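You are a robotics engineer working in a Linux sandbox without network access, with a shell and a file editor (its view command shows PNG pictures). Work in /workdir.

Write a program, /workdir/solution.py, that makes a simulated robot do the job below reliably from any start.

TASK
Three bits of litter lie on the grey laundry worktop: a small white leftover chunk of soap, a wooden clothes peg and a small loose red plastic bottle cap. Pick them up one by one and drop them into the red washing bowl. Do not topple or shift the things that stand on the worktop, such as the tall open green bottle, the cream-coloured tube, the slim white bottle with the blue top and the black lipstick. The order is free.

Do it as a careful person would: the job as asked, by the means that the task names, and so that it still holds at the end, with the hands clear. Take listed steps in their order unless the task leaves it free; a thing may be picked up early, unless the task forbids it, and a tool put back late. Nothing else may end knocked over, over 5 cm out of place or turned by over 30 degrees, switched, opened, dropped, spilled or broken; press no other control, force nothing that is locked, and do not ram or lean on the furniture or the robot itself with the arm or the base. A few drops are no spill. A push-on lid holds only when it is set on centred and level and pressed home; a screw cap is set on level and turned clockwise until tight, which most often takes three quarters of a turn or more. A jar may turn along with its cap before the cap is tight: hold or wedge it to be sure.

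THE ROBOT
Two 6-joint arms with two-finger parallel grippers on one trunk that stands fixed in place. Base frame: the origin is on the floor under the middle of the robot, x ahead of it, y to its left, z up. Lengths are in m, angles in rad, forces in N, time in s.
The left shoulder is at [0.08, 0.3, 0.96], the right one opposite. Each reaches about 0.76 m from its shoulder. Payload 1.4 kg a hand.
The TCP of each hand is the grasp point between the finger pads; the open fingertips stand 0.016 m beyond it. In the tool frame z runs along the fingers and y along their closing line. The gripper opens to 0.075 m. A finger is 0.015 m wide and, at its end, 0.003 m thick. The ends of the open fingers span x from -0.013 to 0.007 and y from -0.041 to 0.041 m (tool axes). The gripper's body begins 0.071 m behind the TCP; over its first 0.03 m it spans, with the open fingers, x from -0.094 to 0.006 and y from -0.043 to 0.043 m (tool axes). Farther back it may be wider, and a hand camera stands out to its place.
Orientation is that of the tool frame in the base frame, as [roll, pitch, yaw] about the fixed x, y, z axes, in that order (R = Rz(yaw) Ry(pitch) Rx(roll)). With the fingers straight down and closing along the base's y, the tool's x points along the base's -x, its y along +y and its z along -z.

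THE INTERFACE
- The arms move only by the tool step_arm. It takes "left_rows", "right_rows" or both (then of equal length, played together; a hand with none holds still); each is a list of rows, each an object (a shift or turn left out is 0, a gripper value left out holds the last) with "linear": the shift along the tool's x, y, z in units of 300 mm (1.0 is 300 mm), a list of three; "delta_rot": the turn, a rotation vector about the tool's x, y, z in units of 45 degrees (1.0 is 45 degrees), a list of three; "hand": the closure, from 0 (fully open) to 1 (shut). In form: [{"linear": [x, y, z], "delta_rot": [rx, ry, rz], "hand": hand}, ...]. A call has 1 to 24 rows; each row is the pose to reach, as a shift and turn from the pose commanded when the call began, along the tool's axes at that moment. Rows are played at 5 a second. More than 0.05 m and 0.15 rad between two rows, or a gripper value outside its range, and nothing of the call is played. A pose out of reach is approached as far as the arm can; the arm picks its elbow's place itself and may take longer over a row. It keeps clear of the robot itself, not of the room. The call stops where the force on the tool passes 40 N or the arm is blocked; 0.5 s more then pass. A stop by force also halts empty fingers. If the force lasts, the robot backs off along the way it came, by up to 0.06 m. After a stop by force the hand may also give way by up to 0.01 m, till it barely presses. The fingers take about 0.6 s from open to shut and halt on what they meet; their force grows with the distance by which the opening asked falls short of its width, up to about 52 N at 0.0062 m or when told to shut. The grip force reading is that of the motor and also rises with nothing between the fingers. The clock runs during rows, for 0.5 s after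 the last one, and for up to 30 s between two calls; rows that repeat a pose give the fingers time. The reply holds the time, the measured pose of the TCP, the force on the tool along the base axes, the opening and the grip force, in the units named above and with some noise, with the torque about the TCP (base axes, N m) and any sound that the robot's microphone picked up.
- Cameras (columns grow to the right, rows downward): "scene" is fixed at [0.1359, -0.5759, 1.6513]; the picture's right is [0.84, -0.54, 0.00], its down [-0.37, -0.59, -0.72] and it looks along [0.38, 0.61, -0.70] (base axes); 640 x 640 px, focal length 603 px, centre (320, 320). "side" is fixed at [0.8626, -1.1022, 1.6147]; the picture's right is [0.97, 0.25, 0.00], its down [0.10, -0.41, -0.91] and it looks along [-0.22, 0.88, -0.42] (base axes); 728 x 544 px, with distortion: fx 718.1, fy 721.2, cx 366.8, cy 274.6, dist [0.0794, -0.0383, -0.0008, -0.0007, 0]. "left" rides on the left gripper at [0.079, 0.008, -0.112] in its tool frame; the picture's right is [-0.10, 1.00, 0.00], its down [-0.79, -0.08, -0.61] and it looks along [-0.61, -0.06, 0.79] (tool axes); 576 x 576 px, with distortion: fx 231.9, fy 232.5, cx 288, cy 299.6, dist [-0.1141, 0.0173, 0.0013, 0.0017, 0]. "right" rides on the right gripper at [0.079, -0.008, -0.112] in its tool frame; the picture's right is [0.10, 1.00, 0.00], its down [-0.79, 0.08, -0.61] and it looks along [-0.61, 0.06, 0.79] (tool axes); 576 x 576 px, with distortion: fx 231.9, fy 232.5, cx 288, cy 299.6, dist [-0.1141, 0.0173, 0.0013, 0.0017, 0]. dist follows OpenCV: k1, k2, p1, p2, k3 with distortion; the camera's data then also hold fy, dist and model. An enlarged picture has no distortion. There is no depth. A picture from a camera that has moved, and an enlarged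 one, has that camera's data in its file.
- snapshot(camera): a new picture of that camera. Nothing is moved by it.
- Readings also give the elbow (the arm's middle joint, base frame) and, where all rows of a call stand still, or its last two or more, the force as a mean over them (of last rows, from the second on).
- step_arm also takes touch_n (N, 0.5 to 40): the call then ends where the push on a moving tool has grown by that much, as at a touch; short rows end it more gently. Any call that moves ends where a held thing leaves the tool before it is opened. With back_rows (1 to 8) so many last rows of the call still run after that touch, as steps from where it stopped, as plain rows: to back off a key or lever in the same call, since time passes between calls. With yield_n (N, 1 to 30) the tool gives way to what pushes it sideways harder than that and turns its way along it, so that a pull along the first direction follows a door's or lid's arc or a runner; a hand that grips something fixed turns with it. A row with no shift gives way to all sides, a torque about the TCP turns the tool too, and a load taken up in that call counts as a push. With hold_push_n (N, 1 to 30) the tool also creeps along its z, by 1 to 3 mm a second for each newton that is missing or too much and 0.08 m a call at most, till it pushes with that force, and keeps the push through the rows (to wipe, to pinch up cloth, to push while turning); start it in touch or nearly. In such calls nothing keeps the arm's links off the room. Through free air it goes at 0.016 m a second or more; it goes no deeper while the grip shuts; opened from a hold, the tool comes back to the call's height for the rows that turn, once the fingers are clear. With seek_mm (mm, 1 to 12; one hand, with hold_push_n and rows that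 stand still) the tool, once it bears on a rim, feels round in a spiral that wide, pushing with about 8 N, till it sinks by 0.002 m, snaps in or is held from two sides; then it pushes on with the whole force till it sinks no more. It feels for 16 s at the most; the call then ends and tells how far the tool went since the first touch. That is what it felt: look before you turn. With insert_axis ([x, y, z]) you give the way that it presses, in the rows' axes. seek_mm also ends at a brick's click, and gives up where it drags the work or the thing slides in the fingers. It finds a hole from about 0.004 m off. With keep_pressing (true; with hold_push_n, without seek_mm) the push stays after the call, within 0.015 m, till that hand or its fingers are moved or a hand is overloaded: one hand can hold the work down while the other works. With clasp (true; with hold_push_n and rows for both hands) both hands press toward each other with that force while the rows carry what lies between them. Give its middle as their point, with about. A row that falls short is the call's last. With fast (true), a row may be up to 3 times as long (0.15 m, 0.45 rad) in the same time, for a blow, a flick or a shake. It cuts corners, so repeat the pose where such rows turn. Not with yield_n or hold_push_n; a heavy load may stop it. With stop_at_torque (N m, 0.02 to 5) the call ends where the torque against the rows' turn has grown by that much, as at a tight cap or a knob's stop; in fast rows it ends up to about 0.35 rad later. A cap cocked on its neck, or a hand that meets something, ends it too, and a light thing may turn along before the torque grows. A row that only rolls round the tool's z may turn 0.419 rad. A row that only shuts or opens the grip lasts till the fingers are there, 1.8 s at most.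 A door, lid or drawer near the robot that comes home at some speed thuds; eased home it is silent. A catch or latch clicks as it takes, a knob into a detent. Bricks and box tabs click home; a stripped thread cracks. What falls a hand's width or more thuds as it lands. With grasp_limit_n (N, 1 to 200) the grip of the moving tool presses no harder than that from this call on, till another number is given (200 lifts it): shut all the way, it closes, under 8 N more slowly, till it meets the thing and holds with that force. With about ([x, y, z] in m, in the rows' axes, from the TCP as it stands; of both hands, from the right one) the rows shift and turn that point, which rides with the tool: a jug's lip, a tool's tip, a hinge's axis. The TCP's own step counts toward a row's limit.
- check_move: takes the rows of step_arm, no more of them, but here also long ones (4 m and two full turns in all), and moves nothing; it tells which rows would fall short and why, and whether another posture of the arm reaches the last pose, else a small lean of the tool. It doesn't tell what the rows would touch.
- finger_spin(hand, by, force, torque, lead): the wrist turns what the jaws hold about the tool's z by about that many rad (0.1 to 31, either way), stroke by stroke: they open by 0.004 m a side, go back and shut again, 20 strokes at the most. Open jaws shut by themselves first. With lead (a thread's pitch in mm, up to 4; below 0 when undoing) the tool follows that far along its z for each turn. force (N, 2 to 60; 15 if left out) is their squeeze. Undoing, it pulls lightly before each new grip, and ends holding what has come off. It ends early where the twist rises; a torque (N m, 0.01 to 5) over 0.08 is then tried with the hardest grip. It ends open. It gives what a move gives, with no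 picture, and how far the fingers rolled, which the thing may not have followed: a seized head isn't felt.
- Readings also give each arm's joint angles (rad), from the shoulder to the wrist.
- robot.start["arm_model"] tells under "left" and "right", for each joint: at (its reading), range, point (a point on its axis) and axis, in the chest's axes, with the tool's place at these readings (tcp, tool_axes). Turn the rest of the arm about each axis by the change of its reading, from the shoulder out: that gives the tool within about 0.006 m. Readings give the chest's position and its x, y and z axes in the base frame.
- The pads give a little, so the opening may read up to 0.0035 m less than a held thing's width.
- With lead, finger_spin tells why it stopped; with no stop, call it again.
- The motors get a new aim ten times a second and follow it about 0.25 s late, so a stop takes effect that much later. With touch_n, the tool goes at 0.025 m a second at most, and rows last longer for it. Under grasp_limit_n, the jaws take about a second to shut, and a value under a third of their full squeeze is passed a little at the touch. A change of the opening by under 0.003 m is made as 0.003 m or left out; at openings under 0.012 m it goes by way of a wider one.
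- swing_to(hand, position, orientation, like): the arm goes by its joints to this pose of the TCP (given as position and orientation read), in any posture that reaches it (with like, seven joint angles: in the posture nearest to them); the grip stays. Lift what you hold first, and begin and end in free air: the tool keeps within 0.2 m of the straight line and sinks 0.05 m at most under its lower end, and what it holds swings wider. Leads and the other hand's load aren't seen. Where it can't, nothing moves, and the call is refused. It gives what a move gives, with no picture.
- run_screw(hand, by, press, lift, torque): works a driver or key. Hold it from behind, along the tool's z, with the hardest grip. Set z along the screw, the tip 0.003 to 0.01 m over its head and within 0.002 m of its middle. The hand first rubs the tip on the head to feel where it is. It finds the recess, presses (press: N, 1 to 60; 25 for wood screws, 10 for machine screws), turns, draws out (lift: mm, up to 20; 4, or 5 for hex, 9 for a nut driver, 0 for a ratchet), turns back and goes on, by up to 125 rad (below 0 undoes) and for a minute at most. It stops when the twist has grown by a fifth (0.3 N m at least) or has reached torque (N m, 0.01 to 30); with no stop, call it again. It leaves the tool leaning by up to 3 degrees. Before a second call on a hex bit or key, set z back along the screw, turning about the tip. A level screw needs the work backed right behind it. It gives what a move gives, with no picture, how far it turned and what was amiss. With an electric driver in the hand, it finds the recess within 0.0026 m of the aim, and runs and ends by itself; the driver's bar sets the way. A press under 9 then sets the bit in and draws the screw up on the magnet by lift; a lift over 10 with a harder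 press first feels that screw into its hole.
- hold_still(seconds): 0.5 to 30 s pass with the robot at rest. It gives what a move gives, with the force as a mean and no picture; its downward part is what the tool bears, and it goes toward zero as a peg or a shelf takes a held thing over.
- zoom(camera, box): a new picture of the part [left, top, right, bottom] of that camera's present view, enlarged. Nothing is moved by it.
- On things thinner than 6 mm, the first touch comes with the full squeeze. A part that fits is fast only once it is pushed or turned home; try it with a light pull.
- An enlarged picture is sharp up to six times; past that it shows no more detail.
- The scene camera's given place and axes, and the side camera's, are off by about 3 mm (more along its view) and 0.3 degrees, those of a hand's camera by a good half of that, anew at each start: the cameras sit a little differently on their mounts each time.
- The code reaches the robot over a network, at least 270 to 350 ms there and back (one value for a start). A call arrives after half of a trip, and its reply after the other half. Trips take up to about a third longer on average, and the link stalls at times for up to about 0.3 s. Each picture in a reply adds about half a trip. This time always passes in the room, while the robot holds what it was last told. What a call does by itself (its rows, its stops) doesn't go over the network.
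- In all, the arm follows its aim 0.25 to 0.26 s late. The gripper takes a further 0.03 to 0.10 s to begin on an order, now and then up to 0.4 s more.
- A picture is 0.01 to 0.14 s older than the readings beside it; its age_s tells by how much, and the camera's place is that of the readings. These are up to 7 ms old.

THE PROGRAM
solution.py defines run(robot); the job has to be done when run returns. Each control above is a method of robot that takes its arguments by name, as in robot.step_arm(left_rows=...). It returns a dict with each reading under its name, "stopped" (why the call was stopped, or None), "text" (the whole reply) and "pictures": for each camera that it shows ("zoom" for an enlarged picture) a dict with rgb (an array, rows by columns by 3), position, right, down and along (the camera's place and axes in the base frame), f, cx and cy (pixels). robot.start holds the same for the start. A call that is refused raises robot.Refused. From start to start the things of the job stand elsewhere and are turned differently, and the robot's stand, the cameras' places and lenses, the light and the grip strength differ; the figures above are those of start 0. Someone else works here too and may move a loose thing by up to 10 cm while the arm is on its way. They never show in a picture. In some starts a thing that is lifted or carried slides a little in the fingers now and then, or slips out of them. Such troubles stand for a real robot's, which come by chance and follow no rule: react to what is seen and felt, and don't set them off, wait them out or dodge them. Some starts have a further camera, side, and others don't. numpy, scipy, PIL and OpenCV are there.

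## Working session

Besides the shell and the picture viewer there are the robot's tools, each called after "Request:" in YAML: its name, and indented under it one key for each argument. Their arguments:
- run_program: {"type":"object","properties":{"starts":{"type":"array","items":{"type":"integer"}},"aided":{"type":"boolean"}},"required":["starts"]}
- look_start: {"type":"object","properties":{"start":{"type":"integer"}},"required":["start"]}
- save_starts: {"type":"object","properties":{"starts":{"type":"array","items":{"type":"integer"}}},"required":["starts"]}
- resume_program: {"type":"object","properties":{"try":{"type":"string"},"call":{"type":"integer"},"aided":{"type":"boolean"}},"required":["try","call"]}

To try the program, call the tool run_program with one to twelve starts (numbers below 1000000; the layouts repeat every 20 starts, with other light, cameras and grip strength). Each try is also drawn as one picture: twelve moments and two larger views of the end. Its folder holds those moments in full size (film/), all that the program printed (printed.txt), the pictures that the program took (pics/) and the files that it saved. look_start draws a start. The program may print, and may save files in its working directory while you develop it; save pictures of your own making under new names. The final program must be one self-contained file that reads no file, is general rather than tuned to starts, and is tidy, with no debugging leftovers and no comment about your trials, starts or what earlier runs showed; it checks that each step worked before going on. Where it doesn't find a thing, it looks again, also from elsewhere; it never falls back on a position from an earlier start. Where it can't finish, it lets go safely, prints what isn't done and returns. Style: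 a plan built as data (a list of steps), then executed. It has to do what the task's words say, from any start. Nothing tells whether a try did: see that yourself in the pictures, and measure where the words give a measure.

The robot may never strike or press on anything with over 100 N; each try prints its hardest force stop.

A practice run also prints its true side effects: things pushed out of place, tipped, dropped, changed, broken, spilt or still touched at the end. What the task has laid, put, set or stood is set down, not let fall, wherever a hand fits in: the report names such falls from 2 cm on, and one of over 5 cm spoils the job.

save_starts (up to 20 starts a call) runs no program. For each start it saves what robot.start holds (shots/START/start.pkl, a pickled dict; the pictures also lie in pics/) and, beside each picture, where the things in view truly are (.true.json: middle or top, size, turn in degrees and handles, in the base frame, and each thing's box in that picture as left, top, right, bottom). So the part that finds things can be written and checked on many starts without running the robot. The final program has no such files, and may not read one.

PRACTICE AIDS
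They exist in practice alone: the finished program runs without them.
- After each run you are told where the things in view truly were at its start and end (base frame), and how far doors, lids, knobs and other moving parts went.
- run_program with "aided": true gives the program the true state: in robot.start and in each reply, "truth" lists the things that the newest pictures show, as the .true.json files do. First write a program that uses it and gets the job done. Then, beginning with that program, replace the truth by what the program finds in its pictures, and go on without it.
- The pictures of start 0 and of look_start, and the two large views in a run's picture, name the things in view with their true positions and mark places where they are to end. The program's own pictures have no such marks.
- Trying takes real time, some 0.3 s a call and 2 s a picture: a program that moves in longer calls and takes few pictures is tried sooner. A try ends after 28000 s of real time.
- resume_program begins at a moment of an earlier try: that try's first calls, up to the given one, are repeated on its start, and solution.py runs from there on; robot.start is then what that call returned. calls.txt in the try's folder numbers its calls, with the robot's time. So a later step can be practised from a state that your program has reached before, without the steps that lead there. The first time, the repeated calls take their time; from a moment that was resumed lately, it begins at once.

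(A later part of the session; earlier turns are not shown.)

```bash
cd /workdir; cat src/10_head.py src/20_things.py src/30_views.py src/40_chart.py
```

```text
"""Pick the soap, the clothes peg and the bottle cap off the worktop and drop them into the bowl.

The hands' readings are off by some degrees, so each hand picture is matched to the scene
camera's picture by the speckle of the worktop. That tells where the hand truly is, in the
same frame in which the things are found by their colours and outlines.
"""
from collections import namedtuple

import cv2
import numpy as np
from scipy import ndimage
from scipy.spatial.transform import Rotation

TOP = 0.91  # height of the worktop
UP = np.array([0.0, 0.0, 1.0])
# --------------------------------------------------------------------------- the things

def ring(radius, z, count=16):
    angles = np.arange(count) * 2 * np.pi / count
    return np.column_stack([radius * np.cos(angles), radius * np.sin(angles), np.full(count, z)])


def cone(low_radius, low, high_radius, high, count=16):
    return np.vstack([ring(low_radius, low, count), ring(high_radius, high, count)])


def block(length, width, low, high, bevel=0.0):
    corners = [(length / 2 - bevel, width / 2), (length / 2, width / 2 - bevel)]
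    return np.array([(i * x, j * y, z) for x, y in corners for i in (-1, 1) for j in (-1, 1) for z in (low, high)])


# A thing is sought as convex parts, each of one colour. Its length lies along its own x.
Kind = namedtuple("Kind", "parts length width height round sure")
Place = namedtuple("Place", "xy yaw score")

KINDS = {
    "bowl": Kind([("red", cone(0.083, 0.0, 0.116, 0.081, 32))], 0.232, 0.232, 0.081, True, 0.4),
    "green bottle": Kind([("green", cone(0.038, 0.0, 0.04, 0.035)), ("green", cone(0.038, 0.16, 0.018, 0.235))],
                         0.09, 0.09, 0.265, True, 0.25),
    "brush": Kind([("yellow", block(0.16, 0.055, 0.025, 0.06, 0.018))], 0.165, 0.065, 0.085, False, 0.25),
    "slim bottle": Kind([("blue", cone(0.013, 0.125, 0.013, 0.151)), ("label", cone(0.016, 0.0, 0.014, 0.12))],
                        0.04, 0.04, 0.153, True, 0.25),
    "tube": Kind([("cream", np.vstack([ring(0.016, 0.025), block(0.046, 0.003, 0.17, 0.175)]))],
                 0.048, 0.048, 0.175, False, 0.2),
    "lipstick": Kind([("black", cone(0.0105, 0.0, 0.0105, 0.07))], 0.022, 0.022, 0.072, True, 0.25),
    "cap": Kind([("red", cone(0.018, 0.0, 0.017, 0.028))], 0.036, 0.036, 0.028, True, 0.45),
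    "peg": Kind([("wood", block(0.072, 0.011, 0.0, 0.009))], 0.072, 0.012, 0.010, False, 0.35),
    "soap": Kind([("white", block(0.060, 0.038, 0.004, 0.016, 0.005))], 0.062, 0.040, 0.017, False, 0.4),
}
LITTER = ("cap", "peg", "soap")


def placed(points, xy, yaw):
    """Points of a thing's own frame in the base frame."""
    cos, sin = np.cos(yaw), np.sin(yaw)
    return points @ np.array([[cos, sin, 0], [-sin, cos, 0], [0, 0, 1]]) + [xy[0], xy[1], TOP]
# --------------------------------------------------------------------------- pictures

def plane(low, high, step):
    """A grid of points on the worktop's plane; rows run along x, columns along y."""
    x, y = np.meshgrid(np.arange(low[0], high[0], step), np.arange(low[1], high[1], step), indexing="ij")
    return np.stack([x, y, np.full_like(x, TOP)], -1)


def blur(image, sigma):
    return cv2.GaussianBlur(image, (0, 0), sigma)


def ramp(value, zero, one):
    return np.clip((value - zero) / (one - zero), 0, 1)


class View:
    """A picture with its camera."""

    def __init__(self, picture):
        self.rgb = np.ascontiguousarray(picture["rgb"], np.float32)
        self.grey = self.rgb.mean(-1)
        self.position = np.array(picture["position"], float)
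        axes = np.column_stack([picture[name] for name in ("right", "down", "along")])
        self.axes = Rotation.from_matrix(axes).as_matrix()
        self.focal = np.array([picture["f"], picture.get("fy", picture["f"])])
        self.centre = np.array([picture["cx"], picture["cy"]]) - 0.5
        self.lens = np.array(picture.get("dist", np.zeros(5)), float)

    def project(self, points):
        local = (points - self.position) @ self.axes
        depth = np.maximum(local[..., 2], 1e-6)
        x, y = local[..., 0] / depth, local[..., 1] / depth
        r2 = x * x + y * y
        k1, k2, p1, p2, k3 = self.lens
        gain = 1 + r2 * (k1 + r2 * (k2 + r2 * k3))
        flat = np.stack([x * gain + 2 * p1 * x * y + p2 * (r2 + 2 * x * x),
                         y * gain + 2 * p2 * x * y + p1 * (r2 + 2 * y * y)], -1)
        return np.where((r2 < 4)[..., None], flat * self.focal + self.centre, -1e4)

    def sample(self, image, grid):
        """The image's values at a grid of points, and which of the points lie in the picture."""
        pixels = self.project(grid).astype(np.float32)
        inside = np.all((pixels > 0) & (pixels < np.array(image.shape[1::-1]) - 1), axis=-1)
        return cv2.remap(image, pixels, None, cv2.INTER_LINEAR, borderMode=cv2.BORDER_REPLICATE), inside


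def find_edge(view):
    """The x of the worktop's front edge: the hindmost straight step in brightness or tint."""
    grid = plane((0.38, -0.35), (0.62, 0.35), 0.002)
    colour, inside = view.sample(np.log(view.rgb + 8), grid)
    layers = np.dstack([colour.mean(-1), 3 * (colour[..., 0] - colour[..., 2])])
    steps = (layers[4:] - layers[:-4]) * (inside[4:] & inside[:-4])[..., None]
    strength = np.abs(np.median(steps, axis=1)).sum(-1)
    peaks = (strength == ndimage.maximum_filter1d(strength, 7)) & (strength >= 0.6 * strength.max())
    return float(grid[2:-2, 0, 0][peaks][-1])


def speckle(view, grid):
    """The worktop's fine pattern as this view shows it on the grid, evened out in contrast."""
    grey, inside = view.sample(view.grey, grid)
    band = blur(grey, 0.8) - blur(grey, 3.0)
    return band / np.sqrt(blur(band * band, 4) + 0.3) * inside, inside


def match_patches(view, reference, edge, reach, step):
    """Spots of the worktop in the view, how far off each lies in the reference, and how alike they are."""
    half, slack = 12, int(reach / step) + 1
    wide = half + slack
    span = 2.0 * (view.position[2] - TOP) + 0.05
    low = np.maximum(view.position[:2] - span, (edge, -0.5))
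    high = np.minimum(view.position[:2] + span, (edge + 0.35, 0.5))
    grid = plane(low - slack * step, np.maximum(high, low + step) + slack * step, step)
    (own, usable), (theirs, _) = speckle(view, grid), speckle(reference, grid)
    usable &= np.linalg.norm(grid[..., :2] - view.position[:2], axis=-1) < span
    usable = cv2.erode(usable.astype(np.uint8), np.ones((2 * half + 1,) * 2))
    spots, shifts, scores = [], [], []
    for i in range(wide, own.shape[0] - wide, half):
        for j in range(wide, own.shape[1] - wide, half):
            if not usable[i, j]:
                continue
            score = cv2.matchTemplate(theirs[i - wide:i + wide + 1, j - wide:j + wide + 1],
                                      own[i - half:i + half + 1, j - half:j + half + 1], cv2.TM_CCOEFF_NORMED)
            _, best, _, (b, a) = cv2.minMaxLoc(score)
            if best > 0.35 and 0 < a < 2 * slack and 0 < b < 2 * slack:
                before, after = score[[a - 1, a], [b, b - 1]], score[[a + 1, a], [b, b + 1]]
                peak = [a, b] + 0.5 * (before - after) / (before + after - 2 * best - 1e-6)
                spots.append(grid[i, j])
                shifts.append((peak - slack) * step)
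                scores.append(best)
    return np.array(spots), np.array(shifts), np.array(scores)


def pose_change(rays, shifts, scores, doubt, tolerance):
    """The camera's turn and shift that explain most patch shifts, and the patches that agree."""
    slide = np.concatenate([np.tile(np.eye(2), (len(rays), 1, 1)), -rays[:, :2, None] / rays[:, 2:, None]], -1)
    effect = np.concatenate([slide @ np.cross(np.eye(3), rays[:, None]).transpose(0, 2, 1), slide], -1)
    prior = np.diag((0.5 * tolerance / np.repeat(doubt, 3)) ** 2)

    def solve(picks):
        a = effect[picks].reshape(len(picks), -1, 6).transpose(0, 2, 1)
        changes = np.linalg.solve(a @ a.transpose(0, 2, 1) + prior, a @ shifts[picks].reshape(len(picks), -1, 1))[..., 0]
        return changes, np.linalg.norm(np.einsum("nij,mj->mni", effect, changes) - shifts, axis=-1) < tolerance

    weights = (scores - 0.3) ** 2
    changes, agree = solve(np.random.default_rng(0).choice(len(rays), (3000, 3), p=weights / weights.sum()))
    best = np.argmax(agree @ weights)
    change, agree = changes[best], agree[best]
    for _ in range(3):
        if agree.any():
            (change,), (agree,) = solve(np.flatnonzero(agree)[None])
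    return change, agree


def register(view, reference, edge, doubt):
    """Correct the view's camera so that its worktop lies on the reference's; False if they don't match.

    doubt is how far the camera may be off, as an angle and a length.
    """
    given = view.position, view.axes
    height = view.position[2] - TOP
    step = np.clip(height / 150, 0.001, 0.0022)
    first = 2 * doubt[1] + 3.3 * doubt[0] * height
    for reach, tolerance in ((first, 2.0), (0.004 + 0.12 * first, 1.0), (0.004, 0.7)):
        spots, shifts, scores = match_patches(view, reference, edge, reach, step)
        if len(spots) < 10:
            break
        change, agree = pose_change(spots - view.position, shifts, scores, doubt, tolerance * step)
        view.axes = Rotation.from_rotvec(change[:3]).as_matrix() @ view.axes
        view.position = view.position + change[3:]
    else:
        if agree.sum() >= 10 and np.sum(scores[agree] > 0.6) >= 8:
            return True
    view.position, view.axes = given
    return False
# --------------------------------------------------------------------------- finding the things

CELL = 0.002
CHART_LOW = np.array([0.36, -0.80])
CHART_GRID = plane(CHART_LOW, (1.26, 0.80), CELL)
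DEPTH = 0.56  # of the worktop, from its front edge to near the wall


class Chart:
    """A view laid flat on the worktop's plane, as one map for each colour."""

    def __init__(self, view, edge, robot_balls):
        self.eye = view.position
        self.hidden = np.zeros(CHART_GRID.shape[:2], np.uint8)
        rgb, inside = view.sample(view.rgb, CHART_GRID)
        for centre, radius in zip(*robot_balls):
            if centre[2] - radius < self.eye[2]:
                self.hide(centre + radius * BALL)
        offset = CHART_GRID - self.eye
        distance = np.linalg.norm(offset, axis=-1)
        grain = distance ** 2 / np.abs(offset[..., 2]) / view.focal[0]  # length of a pixel on the plane
        self.hidden[~inside | (grain > 0.015)] = 1
        self.unseen = self.hidden.copy()
        self.trust = np.clip(0.004 / grain, 0, 1).astype(np.float32)
        self.colours = self.sort_colours(rgb, edge)

    def sort_colours(self, rgb, edge):
        """How much each cell is of each colour (0 to 1), measured against the grey worktop."""
        x, y = CHART_GRID[..., 0], CHART_GRID[..., 1]
        worktop = (x > edge) & (x < edge + DEPTH)
        open_top = worktop & (self.hidden == 0) & (np.abs(y) < 0.45)
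        log = np.log(blur(rgb, 0.6) + 8)
        tints = np.dstack([log[..., 0] - log[..., 1], log[..., 1] - log[..., 2]])
        usual = tints[open_top] if open_top.any() else np.zeros((1, 2))
        grey_tint = np.median(usual[np.abs(usual).sum(-1) <= max(0.5, np.abs(usual).sum(-1).min())], axis=0)
        redder, yellower = np.moveaxis(tints - grey_tint.astype(np.float32), -1, 0)
        grey = blur(rgb.mean(-1), 0.6)
        plain = worktop & (self.hidden == 0) & (np.hypot(redder, yellower) < 0.15)
        level = self.local_level(grey, plain)
        even = cv2.morphologyEx(grey, cv2.MORPH_OPEN, np.ones((4, 4)))
        white = ramp((even - level) / np.clip(0.7 * (255 - level), 10, 0.3 * level + 10), 0.1, 0.8)
        white *= ramp(np.hypot(redder, yellower), 0.3, 0.2)
        blue = ramp(-redder, 0.1, 0.25) * ramp(-yellower, 0.1, 0.25)
        return {
            "red": ramp(redder, 0.15, 0.5) * ramp(redder - yellower, 0.05, 0.25),
            "wood": ramp(yellower, 0.08, 0.3) * ramp(redder / np.maximum(yellower, 0.05), 0.25, 0.45)
            * ramp(redder / np.maximum(yellower, 0.05), 1.5, 1.1),
            "yellow": ramp(yellower, 0.3, 0.6) * ramp(redder / np.maximum(yellower, 0.05), 0.45, 0.3) * (redder > 0),
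            "green": ramp(-redder, 0.15, 0.35) * ramp(yellower, 0.0, 0.15),
            "cream": ramp(yellower - redder, 0.025, 0.08) * ramp(redder, -0.45, -0.3) * (yellower > 0),
            "black": ramp(grey / level, 0.65, 0.4) * ramp(np.hypot(redder, yellower), 0.4, 0.25),
            "blue": blue,
            "white": white,
            "label": np.maximum(blue, white),
        }

    @staticmethod
    def local_level(grey, plain):
        """The worktop's own brightness around each cell."""
        small, weight = grey[::4, ::4], plain[::4, ::4].astype(np.float32)
        overall = np.median(small[weight > 0]) if weight.any() else 128.0
        level = (blur(small * weight, 8) + 1e-3 * overall) / (blur(weight, 8) + 1e-3)
        for _ in range(3):
            kept = weight / (1 + ((small - level) / (0.1 * level + 1)) ** 4)
            level = (blur(small * kept, 4) + 0.01 * level) / (blur(kept, 4) + 0.01)
        return cv2.resize(level.astype(np.float32), grey.shape[::-1]) + 1

    def cells(self, points):
        """Where the camera sees points against the plane, as (column, row) of the chart."""
        drop = np.maximum(self.eye[2] - points[..., 2:], 0.02 * (self.eye[2] - TOP))
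        flat = self.eye[:2] + (points[..., :2] - self.eye[:2]) * (self.eye[2] - TOP) / drop
        return ((flat - CHART_LOW) / CELL)[..., ::-1].astype(np.float32)

    def hide(self, points, margin=0):
        """Mark what a convex body covers as not seen."""
        hull = cv2.convexHull(self.cells(points)).round().astype(np.int32)
        cv2.fillConvexPoly(self.hidden, hull, 1)
        if margin:
            cv2.polylines(self.hidden, [hull], True, 1, 2 * margin)

    def compare(self, colour, points):
        """For a convex body: its outline's contrast in that colour, and the weight of this evidence."""
        hull = cv2.convexHull(self.cells(points))[:, 0]
        low = np.maximum(hull.min(0).astype(int) - 7, 0)
        high = np.minimum(hull.max(0).astype(int) + 8, self.hidden.shape[::-1])
        if np.any(high - low < 3):
            return 0.0, 0.0
        window = np.s_[low[1]:high[1], low[0]:high[0]]
        body = np.zeros((high - low)[::-1], np.uint8)
        cv2.fillConvexPoly(body, ((hull - low) * 16).round().astype(np.int32), 255, cv2.LINE_AA, 4)
        around = cv2.dilate(body, RIM) - body
        seen, amount = self.hidden[window] == 0, self.colours[colour][window]
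        inner, outer = body * seen / 255, around * seen / 255
        contrast = np.sum(inner * amount) / (inner.sum() + 3) - np.sum(outer * amount) / (outer.sum() + 3)
        share = np.sum(inner * self.trust[window]) / (cv2.contourArea(hull) + 0.6 * cv2.arcLength(hull, True))
        return contrast, share


RIM = cv2.getStructuringElement(cv2.MORPH_ELLIPSE, (11, 11))
BALL = np.vstack([ring(np.sqrt(1 - z * z), z, 10) for z in (-0.9, -0.5, 0.0, 0.5, 0.9)])


def match(kind, charts, xy, yaw):
    """How well the charts show a thing of this kind at this place, up to about 1."""
    scores = []
    for colour, points in kind.parts:
        contrast, weight = np.transpose([chart.compare(colour, placed(points, xy, yaw)) for chart in charts])
        scores.append(contrast @ weight / (weight.sum() + 0.2))
    return np.mean(scores)


def fit(kind, charts, xy):
    """The best place for a thing near xy."""
    yaws = [0.0] if kind.round else np.arange(8) * np.pi / 8
    score, yaw = max((match(kind, charts, xy, yaw), yaw) for yaw in yaws)
    state = np.array([xy[0], xy[1], yaw])
    moves = np.diag([1.0, 1.0, 30.0])[:2 if kind.round else 3]
    for step in (0.008, 0.004, 0.002, 0.001):
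        for _ in range(6):
            before = score
            for move in np.vstack([moves, -moves]) * step:
                tried = match(kind, charts, (state + move)[:2], (state + move)[2])
                if tried > score:
                    score, state = tried, state + move
            if score == before:
                break
    return Place(state[:2], state[2], score)


def candidates(kind, charts, edge, around=None, count=3):
    """The spots where the kind's colours gather at the right heights in all charts."""
    grid = plane((edge - 0.005, -0.56), (edge + DEPTH - 0.1, 0.66), 2 * CELL)
    size = max(kind.width / 4, 0.004) / (2 * CELL)
    total = 0.0
    for colour, points in kind.parts:
        amount = weight = 0.0
        for chart in charts:
            seen = (chart.hidden == 0) * chart.trust
            layers = np.dstack([chart.colours[colour] * seen, seen]).astype(np.float32)
            for z in np.linspace(points[:, 2].min(), points[:, 2].max(), 11)[1::2]:
                level = cv2.remap(layers, chart.cells(grid + z * UP), None, cv2.INTER_LINEAR)
                amount, weight = amount + level[..., 0], weight + level[..., 1]
        total = total + (blur(amount, size) / (blur(weight, size) + 1)
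                         - 0.7 * blur(amount, 4 * size) / (blur(weight, 4 * size) + 1))
    if around is not None:
        total = total * (np.linalg.norm(grid[..., :2] - around, axis=-1) < 0.14)
    peaks = (total == ndimage.maximum_filter(total, 13)) & (total > max(0.05, 0.3 * total.max()))
    return grid[peaks][np.argsort(-total[peaks])[:count], :2]


def find_things(charts, edge, names, near=None):
    """The things that the charts show for sure; with near, only about where each was before.

    A thing once found is hidden from the search for the next.
    """
    found = {}
    for chart in charts:
        chart.hidden = chart.unseen.copy()
    for name in (name for name in KINDS if name in names):
        kind = KINDS[name]
        places = [fit(kind, charts, xy) for xy in candidates(kind, charts, edge, near and near[name].xy)]
        places = [place for place in places if place.score >= kind.sure
                  and not any(overlap(name, place, *other) for other in found.items())]
        if places:
            found[name] = max(places, key=lambda place: place.score)
        place = found.get(name, near and near[name])
        if place:
            body = np.vstack([points for _, points in kind.parts])
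            for chart in charts:
                chart.hide(placed(np.vstack([body, body * [0.7, 0.7, 0]]), place.xy, place.yaw), margin=2)
    return found


def overlap(name, place, other_name, other):
    """Whether two things would have to stand in each other."""
    return np.linalg.norm(place.xy - other.xy) < 0.35 * (KINDS[name].width + KINDS[other_name].width)
```

```bash
cd /workdir; cat src/50_kin.py src/60_arm.py
```

```text
# --------------------------------------------------------------------------- the arm's geometry

BASES = {"left": np.array([0.06, 0.3, 0.96]), "right": np.array([0.06, -0.3, 0.96])}
SHOULDER, UPPER_ARM, FOREARM, WRIST_LINK = 0.02, 0.264, 0.2523, 0.074
WRIST_TO_TCP = np.array([0.044, 0.0, 0.1663])
FULL_GAP = 0.075
# The joints: swing, shoulder, elbow (0 is straight), wrist pitch, wrist side, roll.
JOINT_LOW = np.array([-2.0, -1.0, 0.15, -1.2, -1.4, -1.97])
JOINT_HIGH = np.array([2.0, 1.9, 2.6, 1.72, 1.4, 1.97])


def dot(a, b):
    return np.sum(a * b, axis=-1)


def swing_axes(swing):
    cos, sin, zero = np.cos(swing), np.sin(swing), np.zeros_like(swing)
    return np.stack([cos, sin, zero], -1), np.stack([-sin, cos, zero], -1)


def chain(base, joints):
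    """Shoulder, elbow, knuckle and wrist points, the wrist motor's direction and the tool's axes."""
    out, across = swing_axes(joints[..., 0])
    pitch = np.cumsum(joints[..., 1:4], axis=-1)[..., None]
    upper, fore, link = np.moveaxis(np.sin(pitch) * out[..., None, :] + np.cos(pitch) * UP, -2, 0)
    shoulder = base + SHOULDER * out
    elbow = shoulder + UPPER_ARM * upper
    knuckle = elbow + FOREARM * fore
    back = np.cross(across, link)
    z = np.cos(joints[..., 4:5]) * link + np.sin(joints[..., 4:5]) * across
    x = np.cos(joints[..., 5:6]) * back + np.sin(joints[..., 5:6]) * np.cross(z, back)
    return shoulder, elbow, knuckle, knuckle + WRIST_LINK * link, -back, np.stack([x, np.cross(z, x), z], -1)


def forward(base, joints):
    """The TCP and the tool's axes (as columns) at these joint angles."""
    *_, wrist, _, axes = chain(base, joints)
    return wrist + axes @ WRIST_TO_TCP, axes


def inverse(base, tcp, axes):
    """Elbow-up joint angles for a pose; out of reach, the elbow comes out straight."""
    wrist = tcp - axes @ WRIST_TO_TCP - base
    swing = np.arctan2(wrist[..., 1], wrist[..., 0])
    out, across = swing_axes(swing)
    x, z = axes[..., 0], axes[..., 2]
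    pitch = np.arctan2(dot(z, out), z[..., 2]) % (2 * np.pi)
    link = np.sin(pitch)[..., None] * out + np.cos(pitch)[..., None] * UP
    back = np.cross(across, link)
    knuckle = wrist - WRIST_LINK * link - SHOULDER * out
    cosine = (dot(knuckle, knuckle) - UPPER_ARM ** 2 - FOREARM ** 2) / (2 * UPPER_ARM * FOREARM)
    bend = np.arccos(np.clip(cosine, -1, 1))
    lift = (np.arctan2(dot(knuckle, out), knuckle[..., 2])
            - np.arctan2(FOREARM * np.sin(bend), UPPER_ARM + FOREARM * np.cos(bend)))
    return np.stack([swing, lift, bend, pitch - lift - bend, np.arcsin(np.clip(dot(z, across), -1, 1)),
                     np.arctan2(dot(x, np.cross(z, back)), dot(x, back))], -1)


def tool_axes(heading, lean, bank=0.0):
    """Fingers down, then leant forward along the heading and banked sideways."""
    angles = np.stack(np.broadcast_arrays(heading, bank, -np.asarray(lean)), -1).astype(float)
    turn = Rotation.from_euler("ZXY", angles.reshape(-1, 3)).as_matrix()
    return (turn * [-1, 1, -1]).reshape(angles.shape[:-1] + (3, 3))


# Balls that cover the hand, as x, y, z and radius in the tool frame; a finger's y counts from its pad.
FINGER_BALLS = np.array([(-0.003, 0.002, 0.008, 0.008), (-0.005, 0.003, -0.007, 0.011), (-0.005, 0.007, -0.026, 0.013),
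                         (-0.021, 0.005, -0.030, 0.012), (-0.008, 0.013, -0.054, 0.018),
                         (-0.035, 0.012, -0.056, 0.018), (-0.06, 0.014, -0.064, 0.017), (-0.082, 0.014, -0.067, 0.015)])
PALM_BALLS = np.array([(x, y, -0.086, 0.023) for x in (-0.011, -0.044, -0.077) for y in (-0.027, 0.027)]
                      + [(-0.044, 0.0, z, 0.035) for z in (-0.115, -0.145, -0.175)])
CAMERA_BALLS = np.array([(x, 0.0, -0.123, 0.012) for x in (0.005, 0.025, 0.045, 0.065)]
                        + [(0.086, y, -0.121, 0.017) for y in (-0.009, 0.009)])
FINGERS = 2 * len(FINGER_BALLS)
FINGERTIP = np.array([(-0.01, 0.0, 0.016), (0.007, 0.0, 0.016)])  # its two corners


def body_balls(base, joints, gap):
    """Centres and radii of balls that cover the whole arm; the fingers' come first."""
    shoulder, elbow, knuckle, wrist, motor, axes = chain(base, joints)
    finger = FINGER_BALLS + [0, gap / 2, 0, 0]
    hand = np.vstack([finger, finger * [1, -1, 1, 1], PALM_BALLS, CAMERA_BALLS])
    centres = wrist[..., None, :] + (hand[:, :3] + WRIST_TO_TCP) @ np.swapaxes(axes, -1, -2)
    links = [wrist + 0.06 * motor, (wrist + knuckle) / 2 + 0.015 * motor]
    links += [knuckle + share * (elbow - knuckle) for share in np.linspace(0, 1, 7)]
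    links += [elbow + share * (shoulder - elbow) for share in (0.2, 0.4, 0.6, 0.8)]
    radii = np.concatenate([hand[:, 3], np.full(len(links), 0.045)])
    return np.concatenate([centres, np.stack(links, -2)], -2), radii
# --------------------------------------------------------------------------- moving an arm

class Setback(Exception):
    """A step did not work; the robot should draw back and look again."""


def turn_between(a, b):
    """The rotation vector, in the base frame, that takes axes a to axes b."""
    return Rotation.from_matrix(b @ np.swapaxes(a, -1, -2)).as_rotvec()


class Arm:
    """One arm: its readings, the pose last commanded, and how far the readings are off the truth."""

    def __init__(self, robot, side):
        self.robot, self.side = robot, side
        self.sign = 1 if side == "left" else -1
        self.read(robot.start)
        self.aim = self.reading
        camera = View(robot.start["pictures"][side])
        tcp, axes = self.reading
        self.mount = axes.T @ (camera.position - tcp), axes.T @ camera.axes
        self.error = np.zeros(9)  # six joint offsets and a shift of the base
        self.doubt = np.diag([0.05] * 6 + [0.006] * 3) ** 2

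    def read(self, reply):
        axes = Rotation.from_euler("xyz", reply[self.side + "_orientation"]).as_matrix()
        self.reading = np.array(reply[self.side + "_position"]), axes
        self.gap = reply[self.side + "_finger_gap"]

    @property
    def base(self):
        return BASES[self.side] + self.error[6:]

    @property
    def joints(self):
        return inverse(BASES[self.side], *self.reading) + self.error[:6]

    @property
    def pose(self):
        return forward(self.base, self.joints)

    def solve(self, tcp, axes):
        return inverse(self.base, tcp, axes)

    def allows(self, joints):
        read = joints - self.error[:6]
        return np.all((read >= JOINT_LOW) & (read <= JOINT_HIGH), axis=-1) & (joints[..., 2] > 0.08)

    def balls(self):
        return body_balls(self.base, self.joints, self.gap)

    def view(self):
        """A picture of the hand's camera, placed where the hand is believed to be."""
        view = View(self.robot.snapshot(camera=self.side)["pictures"][self.side])
        self.reading = self.tool_of(view)
        tcp, axes = self.pose
        view.position, view.axes = tcp + axes @ self.mount[0], axes @ self.mount[1]
        return view

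    def tool_of(self, view):
        axes = view.axes @ self.mount[1].T
        return view.position - axes @ self.mount[0], axes

    def learn(self, view):
        """Update the error estimate (a Kalman filter) from a view whose camera has been corrected."""
        true_tcp, true_axes = self.tool_of(view)
        read = inverse(BASES[self.side], *self.reading)

        def miss(error):
            tcp, axes = forward(BASES[self.side] + error[6:], read + error[:6])
            return np.concatenate([true_tcp - tcp, turn_between(axes, true_axes)])

        self.doubt = self.doubt + np.diag([0.006] * 6 + [0.0015] * 3) ** 2
        noise = np.diag([0.0005] * 3 + [0.003] * 3) ** 2
        before = self.error
        for _ in range(2):
            slope = np.column_stack([miss(self.error) - miss(self.error + nudge) for nudge in np.eye(9) * 1e-5]) / 1e-5
            gain = self.doubt @ slope.T @ np.linalg.inv(slope @ self.doubt @ slope.T + noise)
            self.error = before + gain @ (miss(self.error) + slope @ (self.error - before))
        self.doubt = (np.eye(9) - gain @ slope) @ self.doubt

    def play(self, tcps, axes, opening=None, **options):
        """Command a run of poses, given as they would read."""
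        for first in range(0, len(tcps), 24):
            part = np.s_[first:first + 24]
            origin, frame = self.aim
            rows = [{"linear": ((tcp - origin) @ frame / 0.3).tolist(),
                     "delta_rot": (turn_between(frame, turned) @ frame / (np.pi / 4)).tolist()}
                    for tcp, turned in zip(tcps[part], axes[part])]
            if opening is not None:
                for row in rows:
                    row["hand"] = float(np.clip(1 - opening / FULL_GAP, 0, 1))
            reply = self.robot.step_arm(**{self.side + "_rows": rows}, **options)
            self.read(reply)
            self.aim = tcps[part][-1], axes[part][-1]
            if reply["stopped"] or "out of reach" in reply["text"]:
                self.aim = self.reading
            if reply["stopped"]:
                raise Setback(reply["stopped"])

    def follow(self, path, speed=0.15, keep_lag=False, opening=None):
        """Go along a path of joint angles, starting and ending gently.

        The soft joints lag behind the command. With keep_lag the present lag is allowed for all
        along, which lands a short move more exactly.
        """
        tcps, axes = forward(BASES[self.side], path - self.error[:6])
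        strides = np.maximum(np.linalg.norm(np.diff(tcps, axis=0), axis=1),
                             0.28 * np.linalg.norm(turn_between(axes[:-1], axes[1:]), axis=1))
        way = np.concatenate([[0], np.cumsum(strides + 1e-9)])
        shares = np.linspace(0, 1, int(np.ceil(way[-1] / (0.2 * speed) * 1.25)) + 3)[1:]
        eased = (shares + (3 - 2 * shares) * shares ** 2) / 2
        joints = np.column_stack([np.interp(eased * way[-1], way, column) for column in path.T])
        lead, twist = self.aim[0] - tcps[0], turn_between(axes[0], self.aim[1])
        kept = np.ones_like(shares) if keep_lag else 1 - shares
        tcps, axes = forward(BASES[self.side], joints - self.error[:6])
        self.play(tcps + np.outer(kept, lead), Rotation.from_rotvec(np.outer(kept, twist)).as_matrix() @ axes, opening)

    def line(self, tcp, axes):
        """The path of a straight move from here to a pose."""
        start, frame = self.pose
        shares = np.linspace(0, 1, 9)[:, None]
        turned = Rotation.from_rotvec(shares * turn_between(frame, axes)).as_matrix() @ frame
        return self.solve(start + shares * (tcp - start), turned)

    def shift(self, tcp, axes, speed=0.06):
        """A short straight move."""
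        self.follow(self.line(tcp, axes), speed, keep_lag=True)

    def set_fingers(self, opening, **options):
        self.play([self.aim[0]] * 2, [self.aim[1]] * 2, opening, **options)
```

```bash
cd /workdir; cat src/70_plan.py src/80_job.py; ls runs/006_start0
```

```text
# --------------------------------------------------------------------------- choosing poses and paths

Grasp = namedtuple("Grasp", "cost arm tcp axes width opening")
HOVER = 0.085  # how far back along the fingers an approach begins
BOWL_WALL = np.array([[0.083, 0.0], [0.113, 0.079]])  # its foot and its rim, as radius and height


def distances(name, place, points):
    """How far points are from a thing."""
    kind = KINDS[name]
    dx, dy, z = points[..., 0] - place.xy[0], points[..., 1] - place.xy[1], points[..., 2] - TOP
    if name == "bowl":
        offset = np.stack([np.hypot(dx, dy), z], -1) - BOWL_WALL[0]
        wall = BOWL_WALL[1] - BOWL_WALL[0]
        nearest = np.clip(offset @ wall / (wall @ wall), 0, 1)[..., None] * wall
        return np.linalg.norm(offset - nearest, axis=-1) - 0.004
    if kind.length == kind.width:
        beside = np.hypot(dx, dy) - kind.width / 2
    else:
        along = np.abs(dx * np.cos(place.yaw) + dy * np.sin(place.yaw)) - kind.length / 2
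        across = np.abs(dy * np.cos(place.yaw) - dx * np.sin(place.yaw)) - kind.width / 2
        beside = box_distance(along, across)
    return box_distance(beside, z - kind.height)


def box_distance(a, b):
    """The signed distance from a corner's inside, given the distances from its two faces."""
    return np.hypot(np.maximum(a, 0), np.maximum(b, 0)) + np.minimum(np.maximum(a, b), 0)


class Room:
    """What is known of the worktop, for telling how much room an arm has."""

    def __init__(self, edge, things, without=None):
        self.edge = edge
        self.things = {name: place for name, place in things.items() if name != without}

    def spare(self, centres, radii, on_worktop=False):
        """The least room that a set of balls has beyond the safety margins; below 0 is too near."""
        over = box_distance(self.edge - 0.015 - centres[..., 0], centres[..., 2] - TOP) - radii
        spare = 2 * (over[..., FINGERS:].min(-1) - 0.004) if on_worktop else over.min(-1) - 0.004
        for name, place in self.things.items():
            margin = 0.002 if name in LITTER else 0.005 if name == "bowl" else 0.01
            spare = np.minimum(spare, (distances(name, place, centres) - radii).min(-1) - margin)
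        return spare

    def around(self, arm, joints, gap, load=None, on_worktop=False):
        """The spare room of an arm at these joint angles; load holds the balls of what it carries."""
        centres, radii = body_balls(arm.base, joints, gap)
        spare = self.spare(centres, radii, on_worktop)
        if load is not None and not on_worktop:
            tcp, axes = forward(arm.base, joints)
            spare = np.minimum(spare, self.spare(tcp[..., None, :] + load[:, :3] @ np.swapaxes(axes, -1, -2), load[:, 3]))
        return spare


def crowding(spare):
    """The cost of having little room."""
    return 6 * np.exp(-np.clip(spare, -0.03, 1) / 0.008)


def straining(arm, joints):
    """The cost of being near a joint's end."""
    read = joints - arm.error[:6]
    return np.exp(-np.clip(np.minimum(read - JOINT_LOW, JOINT_HIGH - read), 0, 1) / 0.08).sum(-1)


def combinations(*ranges):
    return [values.ravel() for values in np.meshgrid(*ranges)]


def grasp_pose(name, place, heading, lean, bank, slide, opening):
    """The pose with the fingertips just over the worktop and the thing between the pads."""
    kind = KINDS[name]
    axes = tool_axes(heading, lean, bank)
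    sink = np.max(-axes[..., 2, :] @ FINGERTIP.T, axis=-1) + np.abs(axes[..., 2, 1]) * (opening / 2 + 0.002)
    height = sink + 0.1 * (kind.height - 0.01)
    contact = axes[..., 2] * ((0.55 * kind.height - height) / axes[..., 2, 2])[..., None]
    tcp = -contact - np.asarray(slide)[..., None] * swing_axes(np.asarray(heading))[0] + [*place.xy, 0]
    tcp[..., 2] = TOP + height
    return tcp, axes


def find_grasps(arm, room, name, place, like=None):
    """The arm's ways to take a thing, the best first; with like, those turned about as these axes are."""
    kind = KINDS[name]
    quarters = np.arange(0, 4, 1 / 9) if kind.round else np.arange(0, 4, 1 if kind.length < 0.065 else 2)
    skews = [0] if kind.round else np.arange(-30, 31, 5) if kind.width < 0.02 else np.arange(-15, 16, 5)
    quarter, skew, lean, bank, slide = combinations(
        quarters, np.radians(skews), np.radians(np.arange(-16, 53, 4)), np.radians(np.arange(-15, 16, 3)),
        [0] if kind.round else [0, 0.006, 0.012, 0.018])
    endwise = (quarter % 2 == 1) & (not kind.round)
    width, depth = np.where(endwise, kind.length, kind.width), np.where(endwise, kind.width, kind.length)
    span = width / np.cos(skew) + 0.025 * np.abs(np.tan(skew))
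    opening = np.minimum(span + 0.026, FULL_GAP)
    tcp, axes = grasp_pose(name, place, place.yaw + quarter * np.pi / 2 + skew, lean, bank, slide, opening)
    low, high = arm.solve(tcp, axes), arm.solve(tcp - HOVER * axes[..., 2], axes)
    cost = ((skew / 0.17) ** 2 + (bank / 0.09) ** 2 + ((lean - 0.35) / 0.45) ** 2 + 1.5 * endwise
            + (slide / depth / 0.2) ** 2 + 1.5 * straining(arm, low) + straining(arm, high))
    if like is not None:
        cost = cost + np.minimum((3 - np.sum(axes * like, axis=(1, 2))) / 0.2 ** 2, 3)
    usable = np.flatnonzero(arm.allows(low) & arm.allows(high) & (opening - span > 0.009) & (slide < 0.31 * depth))
    usable = usable[np.argsort(cost[usable])]
    usable = np.concatenate([usable[:600], usable[600::1 + len(usable) // 2500]])
    spare = np.full(len(cost), np.inf)
    for gap in np.unique(opening[usable]):
        part = usable[opening[usable] == gap]
        for back in (0, 0.3, 0.65, 1):
            joints = arm.solve(tcp[part] - back * HOVER * axes[part, :, 2], axes[part])
            spare[part] = np.minimum(spare[part], room.around(arm, joints, gap, on_worktop=True) + 0.005 * back)
    cost = cost + crowding(spare)
    usable = usable[spare[usable] > 0]
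    return [Grasp(cost[i], arm, tcp[i], axes[i], width[i], opening[i]) for i in usable[np.argsort(cost[usable])][:40]]


def load_balls(name, place, tcp, axes):
    """Balls that cover a thing held from this pose, in the tool frame; the first is at its middle."""
    kind = KINDS[name]
    radius = 0.6 * kind.height + 0.002
    x, y = max(kind.length / 2 - 0.8 * radius, 0), max(kind.width / 2 - 0.8 * radius, 0)
    points = np.array([(i * x, j * y, kind.height / 2) for i in (0, -1, 1) for j in (0, -1, 1)])
    return np.column_stack([(placed(points, place.xy, place.yaw) - tcp) @ axes, np.full(len(points), radius)])


def find_drop(arm, room, load, opening):
    """The cost and the joint angles of the best pose for letting a load fall into the bowl, or None."""
    bowl = room.things["bowl"].xy
    bearing = np.arctan2(*(bowl - arm.base[:2])[::-1])
    short, aside, height, lean, turn = combinations(
        [0.0, 0.015, 0.03, 0.04, 0.05, 0.06, 0.07], [-0.025, 0, 0.025], np.arange(0.03, 0.15, 0.01),
        np.radians(np.arange(24, 89, 4)), [-0.3, 0, 0.3])
    out, across = swing_axes(bearing)
    middle = [*bowl, TOP] - np.outer(short, out) + np.outer(aside, across) + np.outer(height, UP)
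    axes = tool_axes(bearing + turn, lean)
    tcp = middle - axes @ load[0, :3]
    joints = arm.solve(tcp, axes)
    spread = np.linalg.norm((tcp[:, None] + load[:, :3] @ np.swapaxes(axes, -1, -2))[..., :2] - bowl, axis=-1).max(-1)
    usable = arm.allows(joints) & (np.hypot(short, aside) <= 0.0701) & (spread < 0.102)
    if not usable.any():
        return None
    joints = joints[usable]
    spare = room.around(arm, joints, opening, load)
    cost = ((np.hypot(short, aside) / 0.04) ** 2 + (height / 0.075) ** 2 + (turn / 0.4) ** 2 + (lean / 1.2) ** 2)[usable]
    cost = np.where(spare > 0, cost + crowding(spare - 0.004) + straining(arm, joints), np.inf)
    return (cost.min(), joints[cost.argmin()]) if np.isfinite(cost.min()) else None


def find_route(arm, room, goal, gap, load=None, start=None):
    """A smooth path of joint angles to the goal and whether it has room to spare.

    Bends are tried at random and the best are kept and varied. A load is kept over the worktop.
    """
    start = arm.joints if start is None else start
    shares = np.linspace(0, 1, 31)[:, None]
    straight = start + shares * (goal - start)
    waves = np.sin(np.pi * shares * [1, 2, 3])
    ends = room.around(arm, straight[[0, -1]], gap, load)
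    least = np.minimum(np.minimum(ends[0] - 0.002 + 0.1 * shares[:, 0], ends[1] - 0.002 + 0.1 * shares[::-1, 0]), 0)
    front = min(room.edge + 0.06, *forward(arm.base, straight[[0, -1]])[0][:, 0])
    bounds = np.minimum(JOINT_LOW + arm.error[:6], start), np.maximum(JOINT_HIGH + arm.error[:6], start)

    def judge(bends):
        paths = np.clip(straight + waves @ bends, *bounds)
        spare = room.around(arm, paths, gap, load)
        tcps, _ = forward(arm.base, paths)
        cost = (np.linalg.norm(np.diff(paths, axis=1), axis=-1).sum(-1) + crowding(spare - 0.012).mean(-1)
                + 4 * np.linalg.norm(np.diff(tcps, axis=1), axis=-1).sum(-1) + 20 * np.maximum(least - spare, 0).max(-1))
        cost += 30 * np.maximum(0.86 - tcps[..., 2], 0).max(-1)
        if load is not None:
            cost += 60 * np.maximum(front - tcps[..., 0], 0).max(-1)
        clear = np.all(spare >= least, axis=-1)
        return paths, cost + 5 * ~clear, clear

    rng = np.random.default_rng(0)
    best, scatter = np.zeros((1, 3, 6)), np.ones((3, 6)) * [[0.25], [0.12], [0.06]]
    for _ in range(9):
        bends = np.concatenate([best, best.mean(0)[None], best.mean(0) + scatter * rng.normal(size=(90, 3, 6))])
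        paths, cost, clear = judge(bends)
        order = np.argsort(cost)
        best = bends[order[:10]]
        scatter = 0.5 * scatter + 0.4 * best.std(0)
    return paths[order[0]], clear[order[0]]
# --------------------------------------------------------------------------- the job

GRIP_FORCE = 20.0
ATTEMPTS = 6
# Poses of the left hand, as TCP, heading and lean; the right hand's are their mirror images.
PARKED = ((0.19, 0.50, 0.95), 1.0, 0.0)
LOOKOUTS = (((0.45, 0.20, 1.16), -0.15, 0.63), ((0.45, 0.04, 1.15), -0.45, 0.63), ((0.47, 0.36, 1.15), 0.0, 0.6))


class Job:
    """What the robot knows, and the steps of the plan. A step raises Setback if it did not work."""

    def __init__(self, robot):
        self.robot = robot
        self.arms = [Arm(robot, side) for side in BASES]
        self.fixed_cameras = [name for name in ("scene", "side") if name in robot.start["pictures"]]
        self.edge = find_edge(View(robot.start["pictures"]["scene"]))
        self.side_pose = None  # the side camera's, once matched to the scene camera
        self.references = []  # views of the bare worktop to match the hands' pictures to
        self.charts = []  # of the present survey
        self.things = {}
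        self.parked = set()
        self.calibrated = set()
        self.grasp = self.load = None
        self.released = set()

    # ---- looking

    def fixed_views(self):
        views = [View(self.robot.snapshot(camera=name)["pictures"][name]) for name in self.fixed_cameras]
        for view in views[1:]:
            if self.side_pose:
                view.position, view.axes = self.side_pose
            elif register(view, views[0], self.edge, (0.008, 0.006)):
                self.side_pose = view.position, view.axes
        return views

    def chart(self, view, carrier=None):
        """The view as a chart, less what the arms hide."""
        centres, radii = [], []
        for arm in self.arms:
            balls, sizes = arm.balls()
            count = FINGERS + len(PALM_BALLS) if arm is carrier else len(sizes)
            centres.extend(balls[:count])
            radii.extend(sizes[:count] + (0.001 if arm is carrier else 0.018))
        return Chart(view, self.edge, (centres, radii))

    def hand_view(self, arm):
        """A picture of the hand's camera, from which the arm learns where it truly is."""
        view = arm.view()
        doubt = (0.03, 0.007) if arm in self.calibrated else (0.06, 0.012)
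        if any(register(view, reference, self.edge, doubt) for reference in self.references):
            arm.learn(view)
            self.calibrated.add(arm)
        return view

    def survey(self):
        """With both arms out of the way, find all things anew."""
        for arm in self.arms:
            self.park(arm)
        self.references = self.fixed_views()
        self.edge = find_edge(self.references[0])
        self.charts = [self.chart(view) for view in self.references]
        self.take_stock()

    def look_from(self, arm, lookout):
        """Add a view of the hand's camera to the survey."""
        self.travel(arm, self.posture(arm, lookout))
        self.charts.append(self.chart(self.hand_view(arm), arm))

    def take_stock(self):
        standing = {name: place for name, place in self.things.items() if name not in LITTER}
        self.things = {**standing, **find_things(self.charts, self.edge, KINDS)}

    def glance(self, arm, held=None):
        """See whether anything has been moved; returns the hand's chart."""
        charts = [self.chart(self.hand_view(arm), arm)] + [self.chart(view) for view in self.fixed_views()]
        self.things.update(find_things(charts, self.edge, set(self.things) - {held}, near=self.things))
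        return charts[0]

    def sight(self, name, chart):
        """Measure a bit of litter in a chart of the hand that is about to take it."""
        chart.hidden = chart.unseen.copy()
        place = fit(KINDS[name], [chart], self.things[name].xy)
        if place.score < 0.8 * KINDS[name].sure:
            raise Setback(f"the {name} is not where it was")
        self.things[name] = place

    # ---- moving

    def room(self, without=None):
        return Room(self.edge, self.things, without)

    @staticmethod
    def posture(arm, pose):
        tcp, heading, lean = pose
        return arm.solve(np.multiply(tcp, [1, arm.sign, 1]), tool_axes(arm.sign * heading, lean))

    def travel(self, arm, goal, opening=None):
        path, clear = find_route(arm, self.room(), goal, max(opening or 0, arm.gap))
        if not clear:
            raise Setback("there is no free way for the arm")
        self.parked.discard(arm)
        arm.follow(path, opening=opening)

    def park(self, arm):
        if arm not in self.parked:
            arm.follow(find_route(arm, self.room(), self.posture(arm, PARKED), arm.gap)[0], speed=0.2)
            self.parked.add(arm)

    def back_off(self, arm):
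        """Draw the fingers back along themselves, if they are down among the things."""
        tcp, axes = arm.pose
        missing = HOVER - (tcp[2] - TOP - 0.016) / max(-axes[2, 2], 0.3)
        if missing > 0.01 and tcp[0] > self.edge - 0.04:
            arm.shift(tcp - missing * axes[:, 2], axes)

    @staticmethod
    def settle(arm, tcp, axes, tolerance, tries=3):
        """Correct for the joints' friction; returns what is left of the way to the pose."""
        for _ in range(tries):
            miss = tcp - arm.pose[0]
            if np.all(np.abs(miss) <= tolerance) or np.linalg.norm(miss) > 0.02:
                break
            arm.shift(tcp, axes)
        return tcp - arm.pose[0]

    def check_hold(self, name):
        if self.grasp.arm.gap < 0.004:
            raise Setback(f"the {name} has slipped out of the fingers")

    # ---- steps

    def clear_the_view(self):
        """Draw both hands straight back from the worktop."""
        for arm in self.arms:
            tcp, axes = arm.pose
            arm.shift(np.array([min(tcp[0], 0.27), tcp[1], tcp[2] + 0.01]), axes, speed=0.12)
        self.survey()

    def locate(self, name):
        """Make sure of the bowl and of this bit of litter, if need be from several places."""
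        for lookout in LOOKOUTS:
            if name in self.things and "bowl" in self.things and len(self.calibrated) == len(self.arms):
                return
            for arm in self.arms:
                self.look_from(arm, lookout)
                self.park(arm)
            self.take_stock()
        for wanted in ("bowl", name):
            if wanted not in self.things:
                raise Setback(f"the {wanted} is not to be seen")

    def choose(self, name):
        """Choose the arm and its grasp; an arm that also reaches the bowl goes first."""
        options = []
        for arm in self.arms:
            for grasp in find_grasps(arm, self.room(name), name, self.things[name])[:1]:
                load = load_balls(name, self.things[name], grasp.tcp, grasp.axes)
                drop = find_drop(arm, self.room(name), load, grasp.opening)
                options.append((grasp.cost + (0.7 * drop[0] if drop else 30), grasp))
        if not options:
            raise Setback(f"neither hand has room to take the {name}")
        self.grasp = min(options, key=lambda option: option[0])[1]

    def approach(self, name):
        """Bring the fingers over the thing, following it if it has been moved."""
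        arm = self.grasp.arm
        for _ in range(4):
            _, _, tcp, axes, _, opening = self.grasp
            self.travel(arm, arm.solve(tcp - HOVER * axes[:, 2], axes), opening)
            self.sight(name, self.glance(arm))
            grasps = find_grasps(arm, self.room(name), name, self.things[name], like=axes)
            if not grasps:
                raise Setback(f"the hand has no room to take the {name}")
            self.grasp = grasps[0]
            if np.linalg.norm(self.grasp.tcp - tcp) < 0.02 and np.linalg.norm(turn_between(axes, self.grasp.axes)) < 0.2:
                return
        raise Setback(f"the {name} does not lie still")

    def descend(self, name):
        """Lower the open fingers around the thing, with a last look halfway."""
        _, arm, tcp, axes, _, opening = self.grasp
        arm.follow(arm.line(tcp - 0.55 * HOVER * axes[:, 2], axes), 0.06, keep_lag=True, opening=opening)
        before = self.things[name]
        self.sight(name, self.chart(self.hand_view(arm), arm))
        moved = self.things[name].xy - before.xy
        turned = np.sin(self.things[name].yaw - before.yaw)
        if np.linalg.norm(moved) > 0.012 or abs(turned) > 0.25:
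            raise Setback(f"the {name} has been moved")
        tcp = tcp + [*moved, 0]
        self.settle(arm, tcp - 0.5 * HOVER * axes[:, 2], axes, [0.003, 0.003, 0.008], tries=2)
        arm.shift(tcp, axes, speed=0.04)
        miss = self.settle(arm, tcp, axes, [0.003, 0.003, 0.0012])
        if np.linalg.norm(miss) > 0.008:
            raise Setback(f"the fingers did not get down around the {name}")

    def grip(self, name):
        arm = self.grasp.arm
        arm.set_fingers(0.0, grasp_limit_n=GRIP_FORCE)
        if arm.gap < 0.004 or abs(arm.gap - self.grasp.width) > 0.013:
            raise Setback(f"the fingers shut to {1000 * arm.gap:.0f} mm, which is not the {name}'s width")
        self.load = load_balls(name, self.things[name], *arm.pose)

    def lift(self, name):
        """Lift as straight up as the arm's reach and the things around allow."""
        arm = self.grasp.arm
        tcp, axes = arm.pose
        for share in (0.0, 0.5, 1.0):
            way = (1 - share) * UP + share * axes[:, 2] / axes[2, 2]
            path = arm.line(tcp + 0.035 * way, axes)
            if arm.allows(path[-1]) and self.room(name).around(arm, path, arm.gap, on_worktop=True).min() > 0:
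                break
        arm.follow(path, speed=0.06)
        self.check_hold(name)

    def carry(self, name):
        """Bring the thing over the bowl, and see that the bowl is still there."""
        arm = self.grasp.arm
        self.glance(arm, held=name)
        for _ in range(3):
            bowl = self.things["bowl"].xy
            drop = find_drop(arm, self.room(name), self.load, self.grasp.opening)
            if drop is None:
                raise Setback(f"the {arm.side} hand does not reach the bowl")
            path, clear = find_route(arm, self.room(name), drop[1], arm.gap, self.load)
            if not clear:
                raise Setback("there is no free way to the bowl")
            arm.follow(path, speed=0.1)
            self.check_hold(name)
            self.glance(arm, held=name)
            if np.linalg.norm(self.things["bowl"].xy - bowl) < 0.015:
                return
        raise Setback("the bowl does not stand still")

    def release(self, name):
        arm = self.grasp.arm
        tcp, axes = arm.pose
        if np.linalg.norm((tcp + axes @ self.load[0, :3])[:2] - self.things["bowl"].xy) > 0.085:
            raise Setback(f"the {name} is not over the bowl")
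        arm.set_fingers(self.grasp.opening)
        self.load = None
        self.released.add(name)
        del self.things[name]
        if arm.gap < self.grasp.opening - 0.008:
            raise Setback("the fingers did not open")

    def confirm(self, name):
        self.survey()
        if name in self.things:
            raise Setback(f"the {name} lies on the worktop")

    def recover(self, name):
        """After a setback: set down what is still held, draw back and look again."""
        if self.grasp:
            arm = self.grasp.arm
            if self.load is not None and arm.gap >= 0.004:
                self.set_down(name)
            if arm not in self.parked:
                arm.set_fingers(self.grasp.opening)
                self.things.pop(name, None)
                self.back_off(arm)
        self.grasp = self.load = None
        self.survey()

    def set_down(self, name):
        arm = self.grasp.arm
        tcp, axes = self.grasp.tcp, self.grasp.axes
        arm.follow(find_route(arm, self.room(name), arm.solve(tcp - 0.04 * axes[:, 2], axes), arm.gap, self.load)[0], 0.1)
        arm.shift(tcp, axes, speed=0.04)


STEPS = (Job.locate, Job.choose, Job.approach, Job.descend, Job.grip, Job.lift, Job.carry, Job.release, Job.confirm)


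def run(robot):
    job = Job(robot)
    job.clear_the_view()
    plan = [(name, STEPS, 1) for name in LITTER]
    undone = {}
    while plan:
        name, steps, attempt = plan.pop(0)
        try:
            for step in steps:
                step(job, name)
            print(f"The {name} is in the bowl.")
            undone.pop(name, None)
        except Setback as setback:
            print(f"Setback with the {name}: {setback}")
            undone[name] = setback
            job.recover(name)
            if attempt < ATTEMPTS:
                plan.append((name, steps, attempt + 1))
    for name, reason in undone.items():
        print(f"Not done: the {name} is not known to be in the bowl ({reason}).")
calls.txt
film
film.png
pics
printed.txt
solution.py
```

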